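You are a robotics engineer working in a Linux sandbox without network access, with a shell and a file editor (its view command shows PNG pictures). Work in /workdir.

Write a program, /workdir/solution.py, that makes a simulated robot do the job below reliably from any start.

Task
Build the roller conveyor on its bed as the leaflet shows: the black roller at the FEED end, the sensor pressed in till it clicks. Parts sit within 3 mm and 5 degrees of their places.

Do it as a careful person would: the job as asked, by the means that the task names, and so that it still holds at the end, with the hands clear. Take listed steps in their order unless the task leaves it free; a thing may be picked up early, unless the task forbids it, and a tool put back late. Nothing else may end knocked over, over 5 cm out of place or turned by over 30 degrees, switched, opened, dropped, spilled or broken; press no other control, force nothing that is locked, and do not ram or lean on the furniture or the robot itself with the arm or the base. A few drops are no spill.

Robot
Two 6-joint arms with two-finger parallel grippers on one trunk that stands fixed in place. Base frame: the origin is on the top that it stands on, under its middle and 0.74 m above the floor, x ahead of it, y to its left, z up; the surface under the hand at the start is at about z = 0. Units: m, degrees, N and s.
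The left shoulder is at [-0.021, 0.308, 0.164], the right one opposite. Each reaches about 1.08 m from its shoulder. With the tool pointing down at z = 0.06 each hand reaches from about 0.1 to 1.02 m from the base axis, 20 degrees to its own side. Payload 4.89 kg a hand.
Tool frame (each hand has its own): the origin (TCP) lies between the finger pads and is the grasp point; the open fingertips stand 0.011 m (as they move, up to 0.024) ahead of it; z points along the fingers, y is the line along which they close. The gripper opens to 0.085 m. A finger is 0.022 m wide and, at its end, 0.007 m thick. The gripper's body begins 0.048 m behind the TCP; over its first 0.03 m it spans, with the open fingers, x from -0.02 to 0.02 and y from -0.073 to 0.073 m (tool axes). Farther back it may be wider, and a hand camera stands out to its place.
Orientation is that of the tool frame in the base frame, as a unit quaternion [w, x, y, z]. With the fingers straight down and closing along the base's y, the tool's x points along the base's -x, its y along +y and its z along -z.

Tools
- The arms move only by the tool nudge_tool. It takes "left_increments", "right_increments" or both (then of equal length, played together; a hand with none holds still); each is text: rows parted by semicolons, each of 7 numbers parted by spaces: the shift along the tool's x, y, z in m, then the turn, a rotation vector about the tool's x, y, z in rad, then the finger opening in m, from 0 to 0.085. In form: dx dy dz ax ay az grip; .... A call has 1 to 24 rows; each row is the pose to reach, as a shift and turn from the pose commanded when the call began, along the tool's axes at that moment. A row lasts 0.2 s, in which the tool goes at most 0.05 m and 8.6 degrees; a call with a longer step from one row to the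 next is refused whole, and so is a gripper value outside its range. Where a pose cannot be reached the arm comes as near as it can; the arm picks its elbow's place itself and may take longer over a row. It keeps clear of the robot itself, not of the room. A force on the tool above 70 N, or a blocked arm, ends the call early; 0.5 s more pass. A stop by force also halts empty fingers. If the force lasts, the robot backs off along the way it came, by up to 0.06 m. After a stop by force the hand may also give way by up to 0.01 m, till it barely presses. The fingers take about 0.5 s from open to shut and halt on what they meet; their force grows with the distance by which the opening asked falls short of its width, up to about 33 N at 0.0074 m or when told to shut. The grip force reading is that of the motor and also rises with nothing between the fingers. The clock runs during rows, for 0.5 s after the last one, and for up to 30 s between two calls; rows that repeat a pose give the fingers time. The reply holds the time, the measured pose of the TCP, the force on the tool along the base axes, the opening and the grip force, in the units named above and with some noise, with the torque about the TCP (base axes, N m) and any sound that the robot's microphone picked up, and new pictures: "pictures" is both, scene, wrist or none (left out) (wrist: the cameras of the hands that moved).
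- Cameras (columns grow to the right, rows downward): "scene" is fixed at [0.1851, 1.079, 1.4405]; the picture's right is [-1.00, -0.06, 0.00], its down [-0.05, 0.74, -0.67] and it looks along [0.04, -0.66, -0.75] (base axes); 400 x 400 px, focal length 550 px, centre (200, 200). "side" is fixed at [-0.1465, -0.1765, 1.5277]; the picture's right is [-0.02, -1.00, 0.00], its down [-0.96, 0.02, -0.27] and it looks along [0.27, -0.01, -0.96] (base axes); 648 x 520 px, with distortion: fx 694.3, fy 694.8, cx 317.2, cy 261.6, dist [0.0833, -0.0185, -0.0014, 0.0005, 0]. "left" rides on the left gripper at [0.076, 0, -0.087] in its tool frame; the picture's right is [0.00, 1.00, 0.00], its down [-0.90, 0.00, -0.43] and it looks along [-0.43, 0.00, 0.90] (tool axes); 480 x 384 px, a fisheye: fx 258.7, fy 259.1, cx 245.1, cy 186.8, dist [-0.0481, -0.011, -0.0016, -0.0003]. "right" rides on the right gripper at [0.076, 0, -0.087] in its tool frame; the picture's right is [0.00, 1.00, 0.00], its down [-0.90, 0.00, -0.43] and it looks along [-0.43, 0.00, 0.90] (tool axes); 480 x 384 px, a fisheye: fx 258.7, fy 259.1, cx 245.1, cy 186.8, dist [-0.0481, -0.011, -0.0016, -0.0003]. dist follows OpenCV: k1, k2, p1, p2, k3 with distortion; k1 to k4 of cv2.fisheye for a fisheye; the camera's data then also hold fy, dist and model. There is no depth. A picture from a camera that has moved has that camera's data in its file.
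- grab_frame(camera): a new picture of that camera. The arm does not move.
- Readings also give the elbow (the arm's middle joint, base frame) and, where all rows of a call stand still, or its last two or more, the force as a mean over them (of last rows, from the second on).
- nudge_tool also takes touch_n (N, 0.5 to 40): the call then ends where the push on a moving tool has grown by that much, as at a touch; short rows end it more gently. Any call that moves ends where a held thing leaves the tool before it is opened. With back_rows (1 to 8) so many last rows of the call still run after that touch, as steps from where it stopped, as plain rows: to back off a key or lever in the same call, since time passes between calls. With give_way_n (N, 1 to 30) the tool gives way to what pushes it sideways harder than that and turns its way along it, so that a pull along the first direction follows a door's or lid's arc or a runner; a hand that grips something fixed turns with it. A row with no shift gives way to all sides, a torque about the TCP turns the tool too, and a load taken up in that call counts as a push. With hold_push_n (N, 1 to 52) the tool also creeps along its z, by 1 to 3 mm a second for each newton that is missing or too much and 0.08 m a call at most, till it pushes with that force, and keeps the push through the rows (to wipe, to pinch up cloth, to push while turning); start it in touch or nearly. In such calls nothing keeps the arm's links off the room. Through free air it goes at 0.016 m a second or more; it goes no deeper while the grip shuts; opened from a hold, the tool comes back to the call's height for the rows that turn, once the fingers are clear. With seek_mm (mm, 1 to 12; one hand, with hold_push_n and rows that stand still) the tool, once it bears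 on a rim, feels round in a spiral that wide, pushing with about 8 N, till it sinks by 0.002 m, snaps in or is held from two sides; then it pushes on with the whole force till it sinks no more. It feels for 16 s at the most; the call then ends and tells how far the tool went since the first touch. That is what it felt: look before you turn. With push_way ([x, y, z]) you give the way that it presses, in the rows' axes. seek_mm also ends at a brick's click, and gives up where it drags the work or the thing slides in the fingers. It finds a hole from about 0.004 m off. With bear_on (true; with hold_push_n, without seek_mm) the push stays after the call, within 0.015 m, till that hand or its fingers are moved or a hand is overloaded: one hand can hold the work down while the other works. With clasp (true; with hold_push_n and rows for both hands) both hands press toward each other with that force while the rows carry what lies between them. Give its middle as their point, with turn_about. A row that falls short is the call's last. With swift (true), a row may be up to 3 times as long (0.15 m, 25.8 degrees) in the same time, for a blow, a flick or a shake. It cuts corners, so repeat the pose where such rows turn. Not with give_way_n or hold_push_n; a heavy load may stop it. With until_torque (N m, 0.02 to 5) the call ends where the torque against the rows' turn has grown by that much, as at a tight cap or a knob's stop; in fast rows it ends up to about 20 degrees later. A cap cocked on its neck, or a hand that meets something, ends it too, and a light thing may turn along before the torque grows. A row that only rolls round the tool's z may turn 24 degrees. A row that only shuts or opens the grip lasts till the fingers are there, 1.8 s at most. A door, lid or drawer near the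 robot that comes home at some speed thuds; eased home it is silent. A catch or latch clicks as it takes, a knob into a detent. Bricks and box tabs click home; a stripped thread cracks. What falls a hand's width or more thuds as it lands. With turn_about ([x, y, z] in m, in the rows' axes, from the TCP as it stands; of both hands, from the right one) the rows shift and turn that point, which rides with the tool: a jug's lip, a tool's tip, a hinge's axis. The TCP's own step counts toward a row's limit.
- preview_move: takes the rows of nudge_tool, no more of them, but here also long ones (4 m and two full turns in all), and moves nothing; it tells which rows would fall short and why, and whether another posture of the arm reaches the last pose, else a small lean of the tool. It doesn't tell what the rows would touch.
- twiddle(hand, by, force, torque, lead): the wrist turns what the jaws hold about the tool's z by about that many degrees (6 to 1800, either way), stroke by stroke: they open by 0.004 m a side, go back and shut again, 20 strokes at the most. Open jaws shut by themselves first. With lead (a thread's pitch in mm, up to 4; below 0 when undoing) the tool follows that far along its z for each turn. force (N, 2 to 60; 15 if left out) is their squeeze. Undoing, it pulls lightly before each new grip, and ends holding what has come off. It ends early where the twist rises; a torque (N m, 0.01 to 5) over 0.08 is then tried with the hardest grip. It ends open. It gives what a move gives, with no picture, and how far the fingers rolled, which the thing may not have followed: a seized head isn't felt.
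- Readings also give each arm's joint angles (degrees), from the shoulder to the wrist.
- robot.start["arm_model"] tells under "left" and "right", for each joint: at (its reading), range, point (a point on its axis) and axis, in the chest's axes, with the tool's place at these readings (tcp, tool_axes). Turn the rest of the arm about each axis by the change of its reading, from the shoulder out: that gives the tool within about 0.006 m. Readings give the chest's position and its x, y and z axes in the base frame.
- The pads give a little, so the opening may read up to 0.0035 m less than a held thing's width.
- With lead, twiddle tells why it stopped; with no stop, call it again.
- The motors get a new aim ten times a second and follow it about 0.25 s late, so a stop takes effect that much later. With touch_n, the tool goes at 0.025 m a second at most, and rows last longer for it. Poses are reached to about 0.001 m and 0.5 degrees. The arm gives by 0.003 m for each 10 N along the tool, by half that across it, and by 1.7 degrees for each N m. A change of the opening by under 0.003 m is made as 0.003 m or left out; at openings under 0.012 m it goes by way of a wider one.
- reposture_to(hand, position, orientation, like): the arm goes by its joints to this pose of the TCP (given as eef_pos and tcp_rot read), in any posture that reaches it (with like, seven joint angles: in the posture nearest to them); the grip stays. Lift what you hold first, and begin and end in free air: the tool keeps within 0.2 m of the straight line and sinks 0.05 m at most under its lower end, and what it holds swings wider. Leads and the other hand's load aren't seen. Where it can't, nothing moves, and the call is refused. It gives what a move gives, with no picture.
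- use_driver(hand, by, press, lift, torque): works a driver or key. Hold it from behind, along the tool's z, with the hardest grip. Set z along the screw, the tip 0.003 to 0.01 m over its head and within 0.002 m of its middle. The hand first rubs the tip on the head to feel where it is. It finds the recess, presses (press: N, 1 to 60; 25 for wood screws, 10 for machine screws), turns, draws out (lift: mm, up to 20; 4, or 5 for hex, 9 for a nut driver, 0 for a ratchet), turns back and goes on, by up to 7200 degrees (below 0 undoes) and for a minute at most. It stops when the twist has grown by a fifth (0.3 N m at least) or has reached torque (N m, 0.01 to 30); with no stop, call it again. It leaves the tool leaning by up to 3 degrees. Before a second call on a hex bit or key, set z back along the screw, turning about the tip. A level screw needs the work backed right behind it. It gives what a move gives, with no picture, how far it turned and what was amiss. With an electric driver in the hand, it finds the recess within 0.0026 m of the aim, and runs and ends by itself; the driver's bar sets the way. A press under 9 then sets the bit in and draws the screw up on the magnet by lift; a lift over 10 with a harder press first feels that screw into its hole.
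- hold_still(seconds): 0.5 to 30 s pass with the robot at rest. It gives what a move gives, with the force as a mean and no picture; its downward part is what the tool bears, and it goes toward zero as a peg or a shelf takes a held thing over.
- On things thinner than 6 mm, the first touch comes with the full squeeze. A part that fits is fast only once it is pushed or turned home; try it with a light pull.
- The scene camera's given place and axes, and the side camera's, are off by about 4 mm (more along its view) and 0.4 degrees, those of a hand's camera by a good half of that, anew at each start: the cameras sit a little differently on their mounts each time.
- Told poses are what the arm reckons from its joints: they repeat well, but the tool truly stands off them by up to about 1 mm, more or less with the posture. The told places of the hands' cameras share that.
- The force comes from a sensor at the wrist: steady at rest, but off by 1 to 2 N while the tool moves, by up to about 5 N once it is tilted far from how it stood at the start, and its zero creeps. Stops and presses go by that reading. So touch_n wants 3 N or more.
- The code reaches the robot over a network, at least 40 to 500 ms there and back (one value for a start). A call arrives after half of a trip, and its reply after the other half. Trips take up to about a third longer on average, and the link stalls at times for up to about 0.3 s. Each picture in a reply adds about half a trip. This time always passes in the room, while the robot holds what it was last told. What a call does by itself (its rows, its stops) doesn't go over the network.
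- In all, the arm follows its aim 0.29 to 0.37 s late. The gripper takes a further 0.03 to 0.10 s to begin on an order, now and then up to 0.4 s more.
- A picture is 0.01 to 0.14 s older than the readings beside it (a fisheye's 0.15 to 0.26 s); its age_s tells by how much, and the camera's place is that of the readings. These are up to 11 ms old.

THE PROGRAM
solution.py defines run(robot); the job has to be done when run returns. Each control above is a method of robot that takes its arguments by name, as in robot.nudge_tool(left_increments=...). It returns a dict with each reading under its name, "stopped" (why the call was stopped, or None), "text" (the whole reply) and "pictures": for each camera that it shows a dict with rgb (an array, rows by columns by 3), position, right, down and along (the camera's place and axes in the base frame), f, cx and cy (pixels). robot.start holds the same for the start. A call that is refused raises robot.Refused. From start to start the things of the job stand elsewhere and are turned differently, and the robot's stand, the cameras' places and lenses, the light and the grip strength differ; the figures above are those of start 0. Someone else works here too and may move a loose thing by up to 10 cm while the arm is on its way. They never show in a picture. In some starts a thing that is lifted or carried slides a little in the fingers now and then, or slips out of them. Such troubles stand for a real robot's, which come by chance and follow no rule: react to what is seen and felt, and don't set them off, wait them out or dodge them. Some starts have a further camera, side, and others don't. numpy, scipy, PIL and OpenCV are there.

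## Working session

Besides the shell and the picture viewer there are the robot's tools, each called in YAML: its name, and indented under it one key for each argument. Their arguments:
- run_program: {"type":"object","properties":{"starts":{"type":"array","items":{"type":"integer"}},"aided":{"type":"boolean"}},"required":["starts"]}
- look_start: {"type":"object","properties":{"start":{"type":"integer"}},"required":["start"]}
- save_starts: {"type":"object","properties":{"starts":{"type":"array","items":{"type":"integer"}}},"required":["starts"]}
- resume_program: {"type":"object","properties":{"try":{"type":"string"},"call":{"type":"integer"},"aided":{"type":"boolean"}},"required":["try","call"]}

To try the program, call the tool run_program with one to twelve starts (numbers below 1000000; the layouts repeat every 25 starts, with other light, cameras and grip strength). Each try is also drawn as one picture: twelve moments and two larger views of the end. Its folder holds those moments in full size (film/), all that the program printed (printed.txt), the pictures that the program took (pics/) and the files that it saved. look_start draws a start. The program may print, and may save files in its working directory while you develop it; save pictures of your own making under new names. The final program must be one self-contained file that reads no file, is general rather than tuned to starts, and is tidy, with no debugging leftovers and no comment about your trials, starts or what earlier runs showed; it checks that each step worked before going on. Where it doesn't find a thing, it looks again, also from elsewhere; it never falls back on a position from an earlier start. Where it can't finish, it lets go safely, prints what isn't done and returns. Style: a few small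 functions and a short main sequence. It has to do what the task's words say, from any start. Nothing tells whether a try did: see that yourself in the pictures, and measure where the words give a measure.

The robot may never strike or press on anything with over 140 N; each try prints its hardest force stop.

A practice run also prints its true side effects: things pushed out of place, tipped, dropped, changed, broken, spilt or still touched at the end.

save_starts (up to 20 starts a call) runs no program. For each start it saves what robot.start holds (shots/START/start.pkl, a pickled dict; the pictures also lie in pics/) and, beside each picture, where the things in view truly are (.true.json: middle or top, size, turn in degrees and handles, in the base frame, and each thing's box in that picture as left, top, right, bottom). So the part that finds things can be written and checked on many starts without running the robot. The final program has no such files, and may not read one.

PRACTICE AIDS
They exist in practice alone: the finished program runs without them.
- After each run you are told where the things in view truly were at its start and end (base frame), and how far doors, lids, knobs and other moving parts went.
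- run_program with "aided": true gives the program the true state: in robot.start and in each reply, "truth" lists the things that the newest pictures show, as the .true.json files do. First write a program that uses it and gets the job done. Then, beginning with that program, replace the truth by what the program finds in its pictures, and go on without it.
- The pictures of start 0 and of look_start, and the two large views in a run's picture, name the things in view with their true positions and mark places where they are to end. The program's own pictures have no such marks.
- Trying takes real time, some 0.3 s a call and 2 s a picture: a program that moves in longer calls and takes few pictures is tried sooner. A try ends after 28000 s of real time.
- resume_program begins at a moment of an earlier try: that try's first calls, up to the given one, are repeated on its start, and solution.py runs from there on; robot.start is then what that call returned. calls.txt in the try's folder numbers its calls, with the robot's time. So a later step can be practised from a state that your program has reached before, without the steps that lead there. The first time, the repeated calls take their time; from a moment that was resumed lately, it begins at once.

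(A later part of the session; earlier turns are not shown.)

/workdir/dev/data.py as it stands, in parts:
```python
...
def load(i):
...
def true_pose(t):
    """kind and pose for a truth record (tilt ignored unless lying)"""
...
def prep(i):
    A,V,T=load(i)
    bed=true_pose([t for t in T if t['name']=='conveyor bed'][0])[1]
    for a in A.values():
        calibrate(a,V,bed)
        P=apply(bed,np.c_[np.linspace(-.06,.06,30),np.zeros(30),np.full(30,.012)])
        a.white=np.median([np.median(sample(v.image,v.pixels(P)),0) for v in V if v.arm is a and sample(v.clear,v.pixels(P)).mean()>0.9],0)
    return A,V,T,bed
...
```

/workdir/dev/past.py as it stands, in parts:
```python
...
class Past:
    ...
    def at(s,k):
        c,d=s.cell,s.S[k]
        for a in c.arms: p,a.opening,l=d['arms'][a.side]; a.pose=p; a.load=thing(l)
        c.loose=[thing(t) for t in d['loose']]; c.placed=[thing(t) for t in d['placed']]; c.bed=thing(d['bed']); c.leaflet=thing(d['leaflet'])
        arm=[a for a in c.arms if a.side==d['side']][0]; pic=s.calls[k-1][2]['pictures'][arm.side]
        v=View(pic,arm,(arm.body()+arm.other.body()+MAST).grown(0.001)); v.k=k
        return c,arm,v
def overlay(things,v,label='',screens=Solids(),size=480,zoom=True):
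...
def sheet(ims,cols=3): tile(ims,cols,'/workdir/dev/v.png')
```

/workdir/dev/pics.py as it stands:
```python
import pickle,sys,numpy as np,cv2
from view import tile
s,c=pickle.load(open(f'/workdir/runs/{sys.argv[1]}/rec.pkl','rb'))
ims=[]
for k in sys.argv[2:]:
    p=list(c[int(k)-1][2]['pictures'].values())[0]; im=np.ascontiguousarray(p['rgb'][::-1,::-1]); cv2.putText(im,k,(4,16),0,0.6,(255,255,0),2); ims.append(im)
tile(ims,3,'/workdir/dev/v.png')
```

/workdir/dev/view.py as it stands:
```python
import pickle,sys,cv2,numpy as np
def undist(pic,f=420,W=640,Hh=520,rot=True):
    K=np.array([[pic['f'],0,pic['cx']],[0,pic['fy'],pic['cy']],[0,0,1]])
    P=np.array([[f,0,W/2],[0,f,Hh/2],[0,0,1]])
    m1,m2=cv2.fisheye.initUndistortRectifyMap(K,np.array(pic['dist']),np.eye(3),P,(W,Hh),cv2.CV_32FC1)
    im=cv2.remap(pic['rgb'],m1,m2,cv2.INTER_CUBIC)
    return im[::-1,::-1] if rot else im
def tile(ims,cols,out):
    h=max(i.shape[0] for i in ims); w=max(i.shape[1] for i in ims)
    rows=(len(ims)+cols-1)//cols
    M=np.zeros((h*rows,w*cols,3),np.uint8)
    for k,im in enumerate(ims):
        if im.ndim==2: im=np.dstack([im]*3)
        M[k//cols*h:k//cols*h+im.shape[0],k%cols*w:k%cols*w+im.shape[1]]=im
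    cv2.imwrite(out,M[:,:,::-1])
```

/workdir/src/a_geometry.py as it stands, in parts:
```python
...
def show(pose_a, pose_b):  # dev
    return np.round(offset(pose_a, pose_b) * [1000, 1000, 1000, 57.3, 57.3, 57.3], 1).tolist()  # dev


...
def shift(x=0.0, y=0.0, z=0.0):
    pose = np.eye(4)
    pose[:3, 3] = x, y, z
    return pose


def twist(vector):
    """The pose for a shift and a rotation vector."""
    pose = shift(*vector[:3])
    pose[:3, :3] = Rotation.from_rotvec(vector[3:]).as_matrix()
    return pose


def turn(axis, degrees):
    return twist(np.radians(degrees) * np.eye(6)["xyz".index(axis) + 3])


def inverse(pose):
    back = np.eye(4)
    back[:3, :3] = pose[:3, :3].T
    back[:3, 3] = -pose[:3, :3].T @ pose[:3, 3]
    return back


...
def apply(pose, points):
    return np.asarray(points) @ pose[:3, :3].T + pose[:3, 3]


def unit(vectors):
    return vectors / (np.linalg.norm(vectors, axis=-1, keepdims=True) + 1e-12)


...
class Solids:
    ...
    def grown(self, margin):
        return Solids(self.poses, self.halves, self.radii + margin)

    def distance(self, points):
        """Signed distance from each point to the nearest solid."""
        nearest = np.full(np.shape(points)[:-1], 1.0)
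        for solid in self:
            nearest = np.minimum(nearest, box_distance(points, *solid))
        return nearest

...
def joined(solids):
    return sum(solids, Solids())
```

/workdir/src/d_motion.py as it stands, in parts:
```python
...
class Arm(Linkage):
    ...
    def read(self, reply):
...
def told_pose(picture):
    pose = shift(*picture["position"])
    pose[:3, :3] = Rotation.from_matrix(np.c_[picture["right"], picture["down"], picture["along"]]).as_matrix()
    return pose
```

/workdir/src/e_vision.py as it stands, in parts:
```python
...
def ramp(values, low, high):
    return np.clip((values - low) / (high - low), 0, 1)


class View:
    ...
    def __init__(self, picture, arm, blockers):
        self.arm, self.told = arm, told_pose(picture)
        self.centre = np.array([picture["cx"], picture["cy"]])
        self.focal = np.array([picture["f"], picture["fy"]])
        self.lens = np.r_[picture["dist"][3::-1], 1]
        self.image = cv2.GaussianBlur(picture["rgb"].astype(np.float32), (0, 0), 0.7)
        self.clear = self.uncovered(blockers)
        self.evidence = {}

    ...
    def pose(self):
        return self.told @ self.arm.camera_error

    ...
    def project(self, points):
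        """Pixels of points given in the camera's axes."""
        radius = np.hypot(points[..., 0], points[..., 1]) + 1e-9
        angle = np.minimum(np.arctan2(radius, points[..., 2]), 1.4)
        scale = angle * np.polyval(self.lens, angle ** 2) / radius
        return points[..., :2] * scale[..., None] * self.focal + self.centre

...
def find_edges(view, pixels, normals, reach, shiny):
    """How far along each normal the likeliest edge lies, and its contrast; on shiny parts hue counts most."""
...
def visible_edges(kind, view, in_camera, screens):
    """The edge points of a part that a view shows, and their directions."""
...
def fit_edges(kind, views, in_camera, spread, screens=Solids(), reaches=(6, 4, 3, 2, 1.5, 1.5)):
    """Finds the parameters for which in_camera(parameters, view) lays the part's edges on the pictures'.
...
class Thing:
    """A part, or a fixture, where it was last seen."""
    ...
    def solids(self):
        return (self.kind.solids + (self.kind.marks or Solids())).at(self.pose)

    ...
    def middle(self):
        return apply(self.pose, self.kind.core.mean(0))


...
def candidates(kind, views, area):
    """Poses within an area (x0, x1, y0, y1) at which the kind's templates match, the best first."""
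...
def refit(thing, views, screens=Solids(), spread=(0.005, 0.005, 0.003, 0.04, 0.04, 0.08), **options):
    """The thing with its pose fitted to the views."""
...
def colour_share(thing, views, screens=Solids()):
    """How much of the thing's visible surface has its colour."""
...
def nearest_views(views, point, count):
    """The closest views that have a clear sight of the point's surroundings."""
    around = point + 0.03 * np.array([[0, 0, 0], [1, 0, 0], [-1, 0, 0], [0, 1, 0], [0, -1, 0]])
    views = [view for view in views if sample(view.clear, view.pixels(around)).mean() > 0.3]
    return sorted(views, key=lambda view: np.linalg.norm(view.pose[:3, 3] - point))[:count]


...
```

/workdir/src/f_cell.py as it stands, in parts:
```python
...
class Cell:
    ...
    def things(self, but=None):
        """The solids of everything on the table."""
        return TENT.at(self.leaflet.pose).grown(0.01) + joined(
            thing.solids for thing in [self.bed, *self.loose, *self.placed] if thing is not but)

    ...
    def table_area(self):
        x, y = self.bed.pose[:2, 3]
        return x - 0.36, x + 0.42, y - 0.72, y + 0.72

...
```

```bash
cd /workdir; cat > dev/t9.py <<'E'
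from past import *
import time
def fit(arm,view,load,slide,spread,reaches):
    pads=shift(z=0.012); rest = twist(slide) @ inverse(pads) @ load.pose
    state, support = fit_edges(load.kind, [view], lambda state, view: inverse(view.pose) @ arm.pose @ pads @ twist(state) @ rest, spread, reaches=reaches)
    return Thing(load.kind, pads @ twist(state) @ rest, support)
P=Past(sys.argv[1]); ims=[]
for k in map(int,sys.argv[2:]):
    c,arm,v=P.at(k); load=arm.load; t0=time.time(); R=[]
    down=unit(-arm.pose[2,:3]*[1,0,1])
    for s in np.arange(0,31,3)*MM:
        for p in (0,-4,4,-8,8):
            R.append(fit(arm,v,load,[*down*s,0,np.radians(p),0],(0.002,0.0005,0.002,0.008,0.03,0.012),(5,3,2)))
    R.sort(key=lambda t:-t.support); pads=shift(z=0.012)
    R=[fit(arm,v,t,np.zeros(6),(0.002,0.0005,0.002,0.008,0.03,0.012),(3,2,1.5,1.5)) for t in R[:5]]
    R.sort(key=lambda t:-t.support)
    print(k,load.kind.name,f'{time.time()-t0:.1f}s')
    for t in R[:4]: print('   ',show(np.eye(4),inverse(pads)@t.pose@inverse(load.pose)@pads),round(t.support,2))
    ims.append(overlay([Thing(load.kind,arm.pose@R[0].pose)],v,f'{R[0].support:.2f}'))
sheet(ims)
E
cd dev; python3 t9.py 016_start0 73 101 127 131 138 145
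```

```text
73 side frame 0.6s
    [0.1, -0.6, 19.8, -0.1, 0.0, 0.0] 0.94
    [0.1, -0.6, 19.7, -0.2, 0.1, 0.0] 0.92
    [0.5, -0.6, 21.6, -0.1, 2.1, -0.1] 0.78
    [-0.1, -0.7, 15.6, -0.1, -3.3, 0.1] 0.77
101 side frame 0.2s
    [-0.0, 0.1, 0.3, 0.0, 0.3, 0.1] 0.96
    [-0.0, 0.1, 0.3, -0.0, 0.4, 0.1] 0.96
    [0.5, 0.2, 3.8, -0.0, 2.9, 0.1] 0.91
    [0.5, 0.2, 3.7, 0.0, 2.8, 0.1] 0.91
127 side frame 0.2s
    [-0.0, -0.4, -0.4, -0.1, 1.0, -0.2] 0.92
    [-0.1, -0.4, -0.5, -0.1, 0.9, -0.2] 0.91
    [0.6, -0.4, 3.1, -0.0, 3.6, -0.2] 0.83
    [0.6, -0.4, 3.2, 0.0, 3.8, -0.2] 0.82
131 side frame 0.2s
    [0.1, 0.9, 6.1, 0.2, 0.1, 0.4] 0.97
    [0.2, 1.0, 6.4, 0.1, 0.4, 0.4] 0.93
    [0.2, 0.9, 6.4, 0.2, 0.3, 0.4] 0.93
    [0.8, 0.9, 9.8, 0.1, 3.0, 0.5] 0.89
138 side frame 0.2s
    [0.8, 0.5, 3.9, 0.1, -1.5, -0.4] 0.94
    [0.8, 0.5, 3.9, 0.0, -1.7, -0.4] 0.93
    [0.8, 0.5, 3.9, 0.1, -1.7, -0.4] 0.93
    [0.8, 0.5, 3.9, 0.1, -1.5, -0.4] 0.93
145 side frame 0.2s
    [1.2, 0.1, 3.4, 0.0, 1.4, -0.2] 0.96
    [0.4, 0.1, 4.3, -0.0, 0.0, -0.1] 0.81
    [0.2, 0.1, 0.5, -0.0, -2.8, -0.1] 0.78
    [0.2, 0.1, 1.2, -0.0, -2.4, -0.1] 0.77
```

View /workdir/dev/v.png

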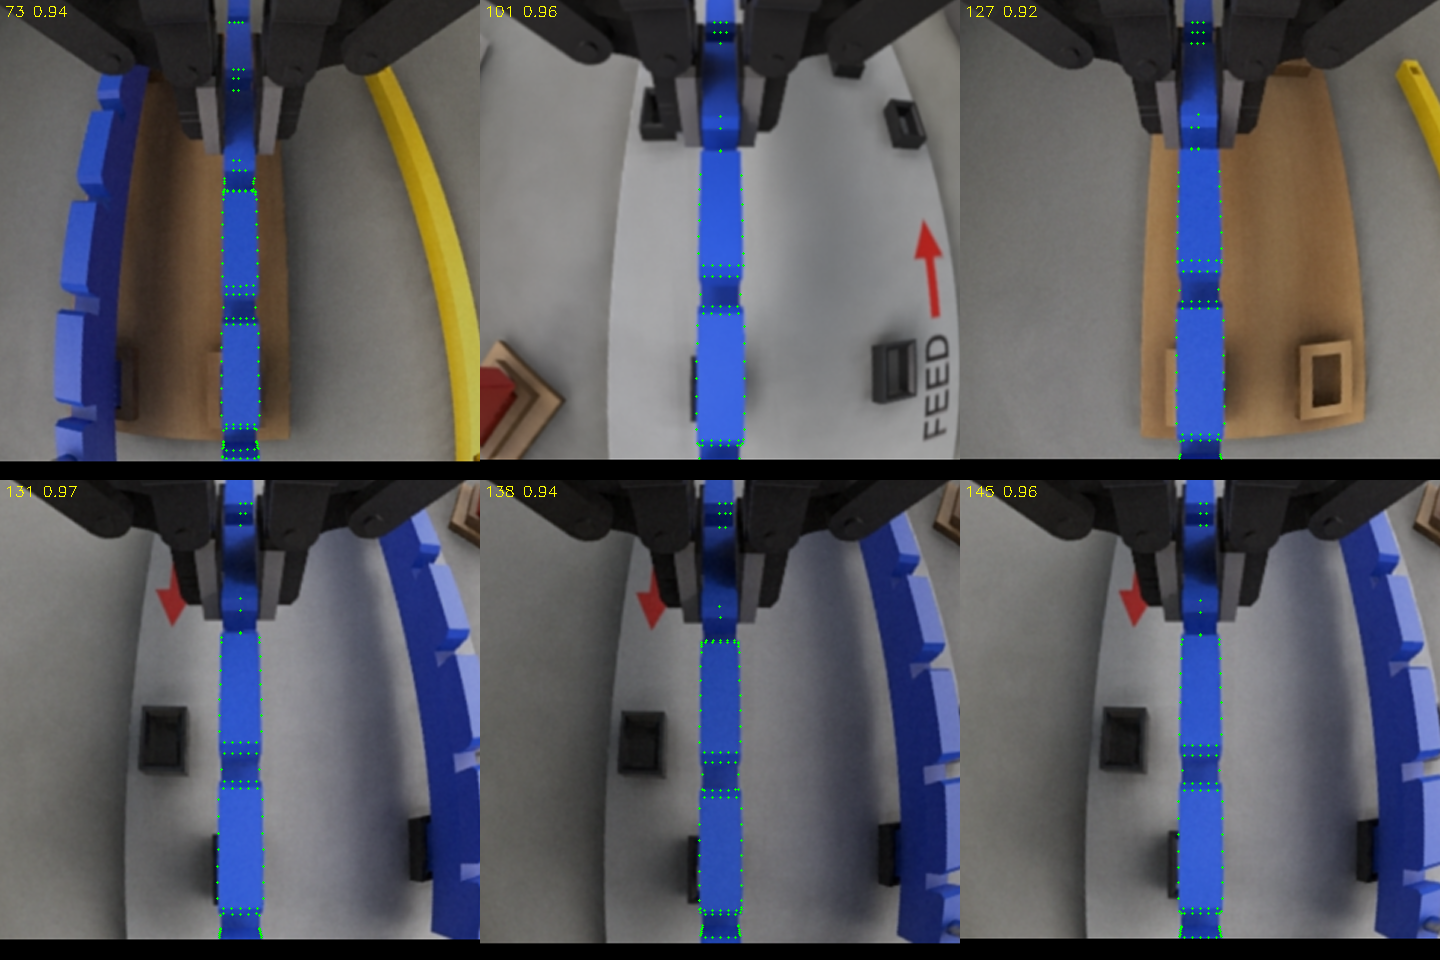

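```bash
cd /workdir/dev; cat > t10.py <<'E'
from past import *
P=Past(sys.argv[1]); R={}
for k in P.keys:
    d=P.S[k]; a=[a for a in P.cell.arms if a.side==d['side']][0]
    pic=P.calls[k-1][2]['pictures'][a.side]; tool=told_pose(pic)@inverse(a.mount)
    R.setdefault((a.side,d['caller']),[]).append(show(d['arms'][a.side][0],tool))
for k,v in R.items(): v=np.array(v); print(k,len(v),'mean',v.mean(0).round(2),'sd',v.std(0).round(2),'max',np.abs(v).max(0))
print(pic['position'],pic['right'],pic.get('age_s'), P.calls[k-2][2][a.side+'_tcp_rot'])
E
python3 t10.py 016_start0; python3 t10.py 016_start17
```

```text
('right', 'survey') 16 mean [-0.07  0.28  0.19 -0.01 -0.04  0.04] sd [0.16 0.16 0.22 0.07 0.06 0.05] max [0.5 0.6 0.6 0.1 0.2 0.1]
('left', 'survey') 16 mean [-0.21 -0.02  0.2  -0.02  0.01  0.02] sd [0.09 0.15 0.17 0.06 0.06 0.06] max [0.4 0.3 0.5 0.1 0.1 0.1]
('right', 'calibrate') 4 mean [-0.73  0.45 -0.32  0.   -0.12  0.02] sd [0.43 0.46 0.11 0.07 0.04 0.04] max [1.2 0.9 0.5 0.1 0.2 0.1]
('left', 'calibrate') 4 mean [-0.18  0.38  0.2  -0.08 -0.12  0.  ] sd [0.15 0.11 0.16 0.11 0.08 0.07] max [0.4 0.5 0.4 0.2 0.2 0.1]
('right', 'look_at') 16 mean [-0.49  0.41 -0.06 -0.05 -0.09  0.07] sd [0.56 0.56 0.27 0.1  0.07 0.05] max [1.8 1.2 0.5 0.2 0.2 0.1]
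('right', 'pick') 23 mean [-0.31  0.34 -0.17 -0.04 -0.1   0.03] sd [0.46 0.62 0.19 0.09 0.09 0.06] max [1.2 1.3 0.5 0.2 0.3 0.1]
('left', 'pick') 4 mean [-0.28  0.32  0.18  0.08 -0.08  0.  ] sd [0.11 0.24 0.22 0.04 0.08 0.  ] max [0.4 0.6 0.5 0.1 0.2 0. ]
('left', 'seat_load') 2 mean [-0.2   0.25  0.05  0.   -0.05 -0.05] sd [0.2  0.15 0.15 0.   0.05 0.05] max [0.4 0.4 0.2 0.  0.1 0.1]
('left', '<lambda>') 2 mean [-0.45  0.15  0.    0.   -0.05  0.  ] sd [0.15 0.15 0.3  0.   0.05 0.  ] max [0.6 0.3 0.3 0.  0.1 0. ]
('right', 'seat_load') 12 mean [-0.27  0.8  -0.07 -0.07 -0.09  0.03] sd [0.41 0.51 0.21 0.09 0.05 0.04] max [1.  1.4 0.4 0.2 0.2 0.1]
('right', '<lambda>') 9 mean [-0.29  0.68 -0.02 -0.08 -0.11  0.02] sd [0.34 0.42 0.19 0.06 0.03 0.06] max [0.9 1.5 0.4 0.2 0.2 0.1]
('left', 'look_at') 16 mean [-0.15  0.1   0.17 -0.02 -0.03  0.02] sd [0.22 0.2  0.17 0.06 0.06 0.06] max [0.6 0.5 0.5 0.2 0.2 0.1]
('left', 'survey') 4 mean [-0.22 -0.3   0.18  0.08 -0.02  0.  ] sd [0.16 0.19 0.27 0.04 0.08 0.07] max [0.5 0.6 0.6 0.1 0.1 0.1]
('right', 'survey') 4 mean [-0.02  0.1   0.25 -0.02  0.02 -0.02] sd [0.18 0.19 0.15 0.04 0.04 0.04] max [0.2 0.4 0.4 0.1 0.1 0.1]
('left', 'calibrate') 4 mean [ 0.2  -0.18  0.25  0.1   0.02 -0.05] sd [0.34 0.25 0.15 0.07 0.08 0.05] max [0.7 0.5 0.4 0.2 0.1 0.1]
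('right', 'calibrate') 4 mean [-0.35  0.43  0.02  0.08  0.    0.  ] sd [0.36 0.41 0.11 0.04 0.07 0.  ] max [0.8 1.  0.2 0.1 0.1 0. ]
('right', 'look_at') 8 mean [ 0.08  0.44 -0.15  0.01 -0.02  0.04] sd [0.14 0.32 0.13 0.03 0.04 0.07] max [0.2 1.  0.3 0.1 0.1 0.1]
('right', 'pick') 12 mean [-0.78  0.57  0.11  0.09  0.06  0.03] sd [0.12 0.41 0.16 0.06 0.05 0.05] max [1.  1.  0.4 0.2 0.1 0.1]
('right', 'seat_load') 10 mean [-0.09  0.5   0.09  0.09 -0.01 -0.02] sd [0.15 0.36 0.14 0.05 0.07 0.04] max [0.4 0.9 0.4 0.2 0.1 0.1]
('right', '<lambda>') 6 mean [-0.05  0.43  0.03  0.03  0.    0.  ] sd [0.16 0.49 0.2  0.05 0.   0.06] max [0.3 1.1 0.3 0.1 0.  0.1]
('left', 'look_at') 16 mean [ 0.01 -0.23  0.14  0.03  0.02 -0.02] sd [0.15 0.22 0.15 0.06 0.06 0.04] max [0.3 0.7 0.3 0.1 0.1 0.1]
('left', 'pick') 12 mean [-0.01 -0.14  0.11  0.05  0.03  0.03] sd [0.17 0.22 0.11 0.05 0.05 0.04] max [0.3 0.7 0.3 0.1 0.1 0.1]
('left', 'seat_load') 5 mean [-0.14 -0.2   0.16  0.06  0.    0.02] sd [0.1  0.17 0.15 0.08 0.   0.1 ] max [0.3 0.4 0.4 0.2 0.  0.2]
('left', '<lambda>') 5 mean [-0.04 -0.42  0.24  0.    0.    0.  ] sd [0.14 0.2  0.08 0.   0.   0.06] max [0.2 0.7 0.4 0.  0.  0.1]Traceback (most recent call last):
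  File "/workdir/dev/t10.py", line 8, in <module>
    print(pic['position'],pic['right'],pic.get('age_s'), P.calls[k-2][2][a.side+'_tcp_rot'])
                                                                 ~^~
TypeError: unsupported operand type(s) for -: 'tuple' and 'int'
Traceback (most recent call last):
  File "/workdir/dev/t10.py", line 8, in <module>
    print(pic['position'],pic['right'],pic.get('age_s'), P.calls[k-2][2][a.side+'_tcp_rot'])
                                                                 ~^~
TypeError: unsupported operand type(s) for -: 'tuple' and 'int'
```

```bash
cd /workdir/dev; cat > t10.py <<'E'
from past import *
P=Past(sys.argv[1])
for k in P.keys:
    d=P.S[k]; a=[a for a in P.cell.arms if a.side==d['side']][0]
    pic=P.calls[k-1][2]['pictures'][a.side]; tool=told_pose(pic)@inverse(a.mount)
    n,kw,r=P.calls[k] if k<len(P.calls) else (0,0,0)
    if n=='nudge_tool':
        t=kw.get(a.side+'_increments')
        if t is None or all(abs(float(x))<1e-9 for row in t.split(';') for x in row.split()[:6]):
            b=d['arms'][a.side][0]; a.read(r)
            print(k,a.side,'snap',show(b,tool),'later',show(b,a.pose),np.degrees(a.posture).round())
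E
python3 t10.py 016_start0
```

```text
64 right snap [-0.2, -0.3, 0.1, 0.1, -0.1, -0.0] later [0.0, -0.1, 0.1, 0.0, 0.0, 0.0] [-21.   6. 106.  13. -27. -27.]
118 right snap [-0.1, -0.1, 0.5, 0.1, -0.0, 0.1] later [-0.1, -0.1, -0.1, 0.0, 0.0, 0.0] [-20.  13.  97.  14. -27. -28.]
191 right snap [-0.0, -0.2, 0.2, 0.0, -0.1, 0.1] later [0.0, 0.0, 0.0, 0.0, 0.0, 0.0] [ 43.  19.  96.  30.  -1. -89.]
394 left snap [0.0, 0.2, -0.0, -0.0, -0.0, 0.0] later [0.1, 0.1, 0.0, 0.2, -0.1, 0.0] [-46.  -8. 127.  30.   1.  91.]
421 right snap [-0.4, -0.1, -0.5, 0.0, -0.1, 0.1] later [-0.1, 0.1, 0.0, 0.0, 0.0, 0.0] [-135.  -14.  125.   30.    0.   89.]
445 right snap [-0.4, 0.8, 0.5, -0.1, -0.1, 0.1] later [0.1, 0.0, 0.0, 0.0, -0.0, 0.1] [-30.   1. 113.  26. -14. 116.]
471 right snap [-1.8, 0.6, -0.3, -0.0, -0.2, 0.1] later [0.0, 0.0, 0.0, 0.1, -0.0, 0.1] [ 40.  18.  96.  20. -23. 137.]
```

```bash
cd /workdir/dev; cat > t10.py <<'E'
from past import *
for run in sys.argv[1:]:
  P=Past(run)
  for a in P.cell.arms:
    ks=[k for k in P.keys if P.S[k]['side']==a.side]
    T=[P.S[k]['arms'][a.side][0] for k in ks]; C=[told_pose(P.calls[k-1][2]['pictures'][a.side]) for k in ks]
    d=np.array([c[:3,3]-t[:3,3] for c,t in zip(C,T)]).ravel()
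    A=np.concatenate([np.c_[t[:3,:3],np.eye(3)] for t in T]); x=np.linalg.lstsq(A,d,rcond=None)[0]
    print(run,a.side,len(ks),'mount',(x[:3]*1000).round(2),'base',(x[3:]*1000).round(2),'res',((d-A@x).reshape(-1,3).std(0)*1000).round(2))
    # calibration both ways
    ks=[k for k in ks if P.S[k]['caller'] in('calibrate','survey')][:8]+[k for k in ks if P.S[k]['caller']=='look_at']
    ks=[k for k in ks if not P.S[k]['placed']]
    for mode in 'AB':
        V=[]
        for k in ks:
            c,arm,v=P.at(k)
            if mode=='B': v.told=arm.pose@arm.mount
            V.append(v)
        bed=P.at(P.keys[20])[0].bed.pose
        f=lambda s,v: inverse(v.told@a.camera_error@twist(s[6:]))@bed@twist(s[:6])
        s,sup=fit_edges(BED,V,f,[0.01,0.01,0.0005,0.002,0.002,0.05,0.003,0.003,0.004,0.005,0.005,0.005],reaches=(4,3,2,1.5,1.5,1.5))
        out=[]
        for v in V[4:8]:
            s2,sup2=fit_edges(BED,[v],lambda q,v:f(s,v)@twist(np.r_[q,0,0,0]),[.002]*3,reaches=(3,2,1.5,1.5)); out.append((s2*1000).round(1).tolist())
        print('  ',mode,round(sup,3),(s[[0,1,2,6,7,8]]*1000).round(1),out)
E
python3 t10.py 016_start0 016_start17
```

```text
016_start0 left 44 mount [ 7.569e+01  5.000e-02 -8.702e+01] base [ 0.19 -0.25  0.03] res [0.18 0.16 0.15]
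   A 0.81 [-0.  -0.  -0.1 -0.1  0.   0.1] [[0.0, 0.2, 0.3], [-0.0, -0.1, 0.1], [-0.1, 0.2, -0.3], [-0.1, -0.1, -0.3]]
   B 0.811 [-0.2  0.5 -0.1  0.6  0.2  0.4] [[0.0, 0.0, 0.3], [-0.3, 0.0, -0.1], [0.1, 0.1, -0.1], [0.1, -0.0, -0.1]]
016_start0 right 80 mount [ 7.570e+01 -1.000e-02 -8.701e+01] base [-0.68 -0.02 -0.06] res [0.16 0.17 0.19]
   A 0.795 [-0.3 -0.6 -0.8  0.2 -0.7  0.7] [[0.1, 0.1, 0.3], [-0.1, 0.1, -0.1], [-0.3, 0.0, -0.3], [-0.2, 0.0, 0.0]]
   B 0.793 [-0.6  0.3 -0.9  1.   0.5  1. ] [[0.4, 0.1, 0.1], [-0.2, 0.0, -0.1], [-0.2, -0.3, -0.3], [-0.1, -0.2, -0.0]]
016_start17 left 46 mount [ 7.571e+01  2.000e-02 -8.707e+01] base [ 0.28 -0.05  0.01] res [0.15 0.19 0.14]
   A 0.814 [-1.2  0.9  0.2 -0.   0.3 -0.3] [[-0.5, 0.1, 0.3], [0.3, 0.1, 0.0], [-0.0, 0.1, -0.1], [0.0, -0.1, 0.3]]
   B 0.805 [-0.9  0.6  0.2  0.5  0.1 -0.3] [[-0.4, 0.1, 0.2], [-0.1, 0.0, 0.2], [0.0, 0.0, 0.0], [0.0, -0.3, 0.0]]
016_start17 right 44 mount [ 7.572e+01  1.000e-02 -8.719e+01] base [-0.45 -0.44 -0.23] res [0.17 0.14 0.16]
   A 0.75 [ 0.   0.  -0.   0.1 -0.4 -0. ] [[0.4, -0.1, 0.1], [-0.2, 0.0, -0.1], [0.2, -0.1, 0.3], [0.1, 0.1, 0.2]]
   B 0.752 [ 0.1  0.5 -0.1  0.4  0.3  0.2] [[0.3, -0.1, 0.3], [-0.2, 0.0, -0.1], [0.3, -0.1, 0.0], [0.0, 0.1, 0.2]]
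```

```bash
cd /workdir; python3 - <<'E'
p='/workdir/src/e_vision.py'; s=open(p).read()
s=s.replace("self.arm, self.told = arm, told_pose(picture)","self.arm, self.told = arm, arm.pose @ arm.mount")
open(p,'w').write(s)
E
cd dev; python3 - <<'E'
from past import *
P=Past('016_start0')
print([(k,P.S[k]['caller'][:4],len(P.S[k]['placed'])) for k in P.keys if 250<k<410])
E
```

```text
[(254, 'pick', 5), (257, 'seat', 5), (262, '<lam', 5), (267, 'look', 6), (270, 'look', 6), (277, 'pick', 6), (282, 'pick', 6), (286, 'seat', 6), (291, '<lam', 6), (294, 'surv', 7), (297, 'surv', 7), (300, 'surv', 7), (303, 'surv', 7), (306, 'surv', 7), (309, 'surv', 7), (312, 'surv', 7), (315, 'surv', 7), (318, 'surv', 7), (321, 'surv', 7), (324, 'surv', 7), (327, 'surv', 7), (330, 'surv', 7), (333, 'surv', 7), (336, 'surv', 7), (339, 'surv', 7), (342, 'surv', 7), (345, 'surv', 7), (348, 'surv', 7), (351, 'surv', 7), (354, 'surv', 7), (357, 'surv', 7), (360, 'surv', 7), (363, 'surv', 7), (368, 'look', 7), (371, 'look', 7), (379, 'pick', 7), (385, 'look', 7), (388, 'look', 7), (391, 'look', 7), (394, 'look', 7), (398, 'pick', 7), (403, 'pick', 7), (407, 'seat', 7)]
```

```bash
cd /workdir/dev; python3 pics.py 016_start0 267 270 368 371 385 388 391 394 398
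```

```text
(no output)
```

View /workdir/dev/v.png

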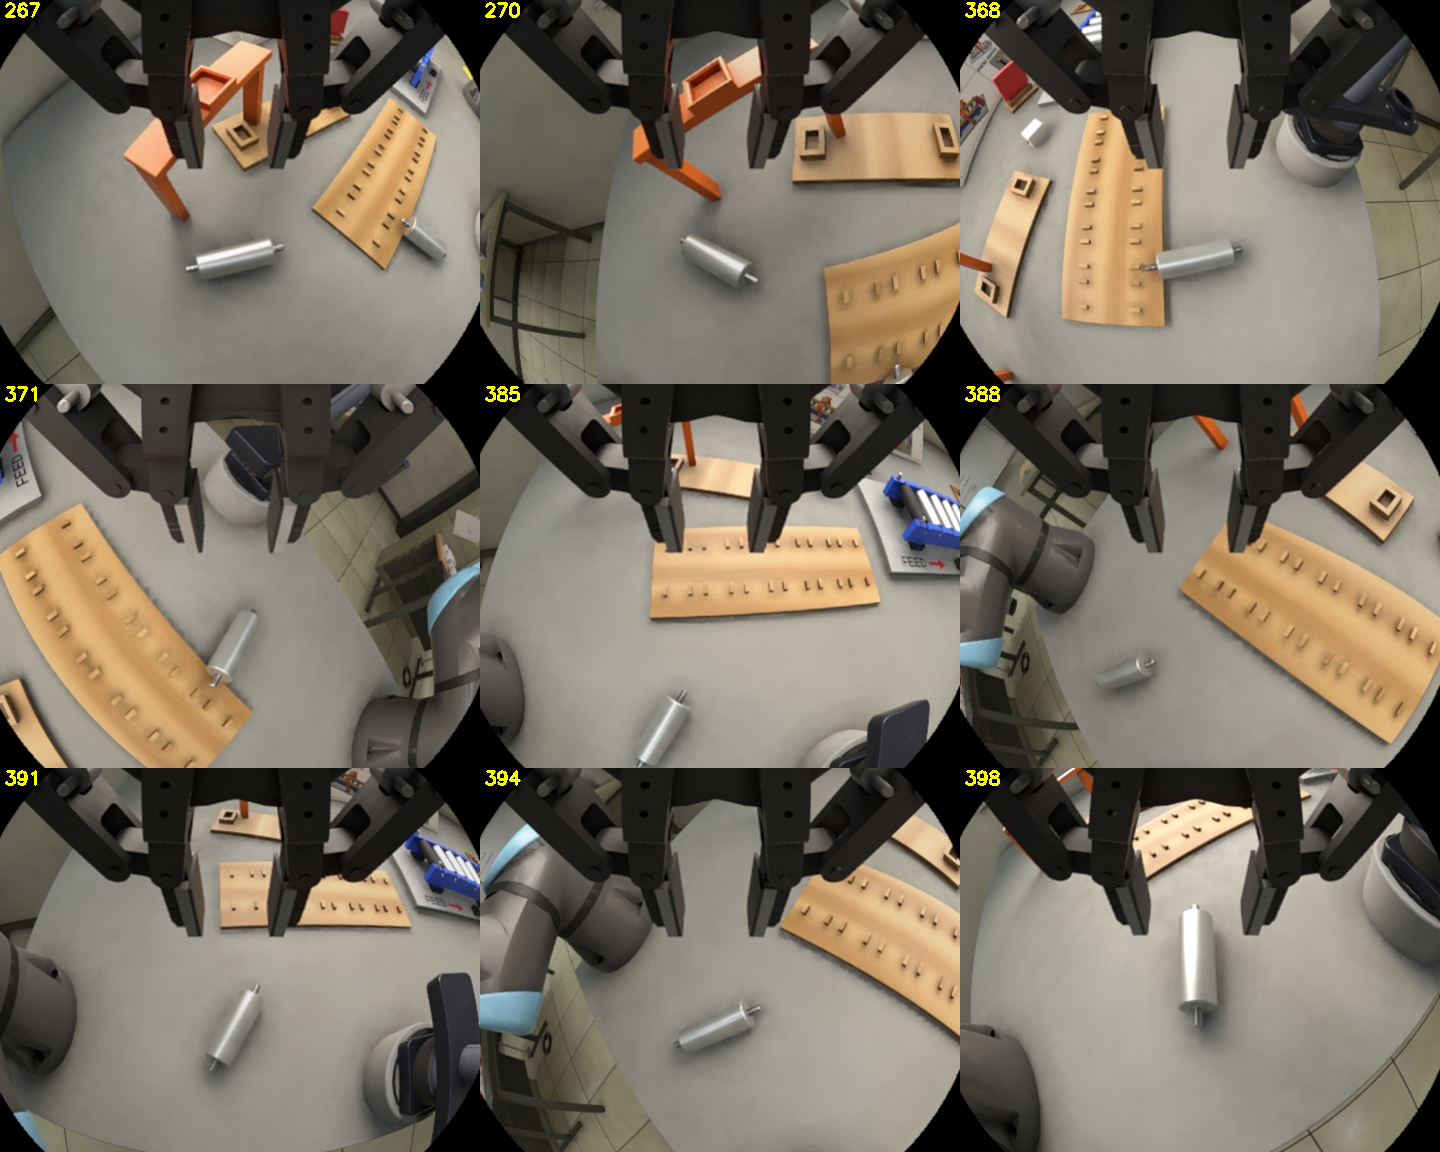

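```bash
cd /workdir/dev; cat > t11.py <<'E'
from past import *
import data
def groups(th,views,screens,shiny):
    L=[[],[]]
    for v in views:
        M=inverse(v.pose)@th.pose; p,w=visible_edges(th.kind,v,M,screens)
        if len(p)<5: continue
        px=v.project(apply(M,p)); n=unit(v.project(apply(M,p+w*1e-4))-px)[:,::-1]*[1,-1]
        miss,con=find_edges(v,px,n,1.5,shiny); s=(np.abs(miss)<1)*ramp(con,0.15,0.45)
        body=(np.abs(w[:,0])>0.9)&(np.abs(p[:,0])<0.033)
        L[0].extend(s[body]); L[1].extend(s[~body])
    return [round(float(np.mean(l)),2) if l else 0 for l in L]
def scan(tag,views,area,known,truths,n=9):
    tries=0; seen=[]
    for match,pose in candidates(SILVER_ROLLER,views,area):
        g=Thing(SILVER_ROLLER,pose)
        if np.mean(known.distance(apply(pose,g.kind.core))<0)>0.15: continue
        t=refit(g,nearest_views(views,g.middle,8),known); sh=colour_share(t,t.views,known)
        d=min([np.linalg.norm(t.middle[:2]-p) for p in truths])
        if sh>0.25 and t.support>0.25 or d<0.005: rows.append((tag,d<0.006,round(float(match),2),round(float(t.support),2),round(float(sh),2),groups(t,t.views,known,True),groups(t,t.views,known,False),np.round(t.middle,3).tolist()))
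        tries+=1
        if tries==n: break
rows=[]
P=Past('016_start0')
TR=np.array([[.234,.006],[.236,-.034],[.295,.286],[.147,.127],[.23,.085],[.0646,.174]])
for pair in [(267,270),(368,371),(385,388),(391,394),range(294,316,3),range(318,340,3)]:
    V=[P.at(k)[2] for k in pair]; c=P.cell; c.loose=[t for t in c.loose if t.kind is not SILVER_ROLLER]
    scan(pair[0],V,(0,0.5,-0.2,0.45) if len(pair)==2 else c.table_area(),c.things(),TR,5)
for i in map(int,sys.argv[1:]):
    A,V,T,bed=data.prep(i); x,y=bed[:2,3]
    known=joined([Thing(*data.true_pose(t)).solids for t in T if data.true_pose(t)[0] not in (None,SILVER_ROLLER)])+Thing(BED,bed).solids.grown(0.015)
    L=[t for t in T if t['name']=='leaflet'][0]; known+=TENT.at(shift(*L['centre'][:2])@turn('z',L['yaw'])@shift(0,-0.096)).grown(0.01)
    scan(i,V,(x-.36,x+.42,y-.72,y+.72),known,np.array([t['centre'][:2] for t in T if t['name']=='roller']),12)
for r in rows:
    if not(r[1] and r[3]>0.7): print(*r)
E
python3 t11.py 0 1 3 6 8 14 15 16 17 21
```

```text
267 True 0.57 0.6 0.41 [0.66, 0.55] [0.69, 0.66] [0.295, 0.285, 0.011]
368 False 0.52 0.48 0.4 [0.63, 0.14] [0.63, 0.1] [0.244, -0.071, 0.016]
368 True 0.37 0.65 0.44 [0.62, 0.67] [0.78, 0.71] [0.147, 0.128, 0.016]
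385 False 0.62 0.56 0.42 [1.0, 0.2] [1.0, 0.22] [0.248, -0.069, 0.019]
385 True 0.29 0.45 0.39 [0.42, 0.49] [0.62, 0.6] [0.065, 0.173, 0.014]
391 True 0.3 0.56 0.42 [0.43, 0.64] [0.67, 0.83] [0.065, 0.173, 0.013]
294 False 0.36 0.28 0.45 [0.48, 0.15] [0.52, 0.18] [0.296, 0.062, 0.014]
318 False 0.36 0.29 0.44 [0.47, 0.15] [0.55, 0.14] [0.298, 0.06, 0.016]
0 True 0.53 0.5 0.37 [0.36, 0.63] [0.41, 0.75] [0.293, 0.287, 0.014]
1 True 0.36 0.56 0.38 [0.65, 0.51] [0.68, 0.59] [0.064, 0.309, 0.013]
3 True 0.64 0.69 0.39 [0.74, 0.68] [0.69, 0.6] [0.226, 0.291, 0.018]
3 True 0.62 0.47 0.56 [0.53, 0.41] [0.6, 0.52] [0.27, 0.467, 0.017]
3 True 0.51 0.67 0.4 [0.65, 0.72] [0.58, 0.63] [0.236, 0.211, 0.019]
6 True 0.58 0.53 0.64 [0.43, 0.6] [0.44, 0.66] [0.341, 0.427, 0.014]
8 True 0.65 0.7 0.54 [0.69, 0.69] [0.69, 0.68] [0.181, 0.513, 0.015]
14 True 0.37 0.44 0.68 [0.43, 0.43] [0.5, 0.5] [0.146, 0.536, 0.006]
15 False 0.35 0.4 0.36 [0.41, 0.39] [0.47, 0.46] [0.213, -0.007, 0.014]
15 False 0.22 0.43 0.54 [0.49, 0.37] [0.58, 0.46] [0.163, 0.25, 0.015]
16 True 0.59 0.64 0.41 [0.67, 0.63] [0.66, 0.66] [0.203, 0.352, 0.013]
16 True 0.59 0.58 0.66 [0.46, 0.66] [0.47, 0.74] [0.262, 0.547, 0.017]
16 True 0.34 0.54 0.53 [0.55, 0.53] [0.61, 0.64] [0.17, 0.245, 0.013]
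17 True 0.73 0.7 0.51 [0.68, 0.71] [0.67, 0.66] [0.232, 0.427, 0.02]
17 True 0.62 0.7 0.5 [0.74, 0.69] [0.58, 0.7] [0.233, 0.346, 0.018]
17 True 0.54 0.42 0.6 [0.1, 0.71] [0.1, 0.77] [0.321, 0.562, 0.012]
21 True 0.65 0.7 0.47 [0.69, 0.7] [0.5, 0.77] [0.216, 0.396, 0.014]
21 True 0.29 0.47 0.67 [0.19, 0.64] [0.26, 0.73] [0.075, 0.559, 0.012]
21 False 0.27 0.37 0.56 [0.28, 0.44] [0.24, 0.42] [-0.098, -0.065, 0.014]
```

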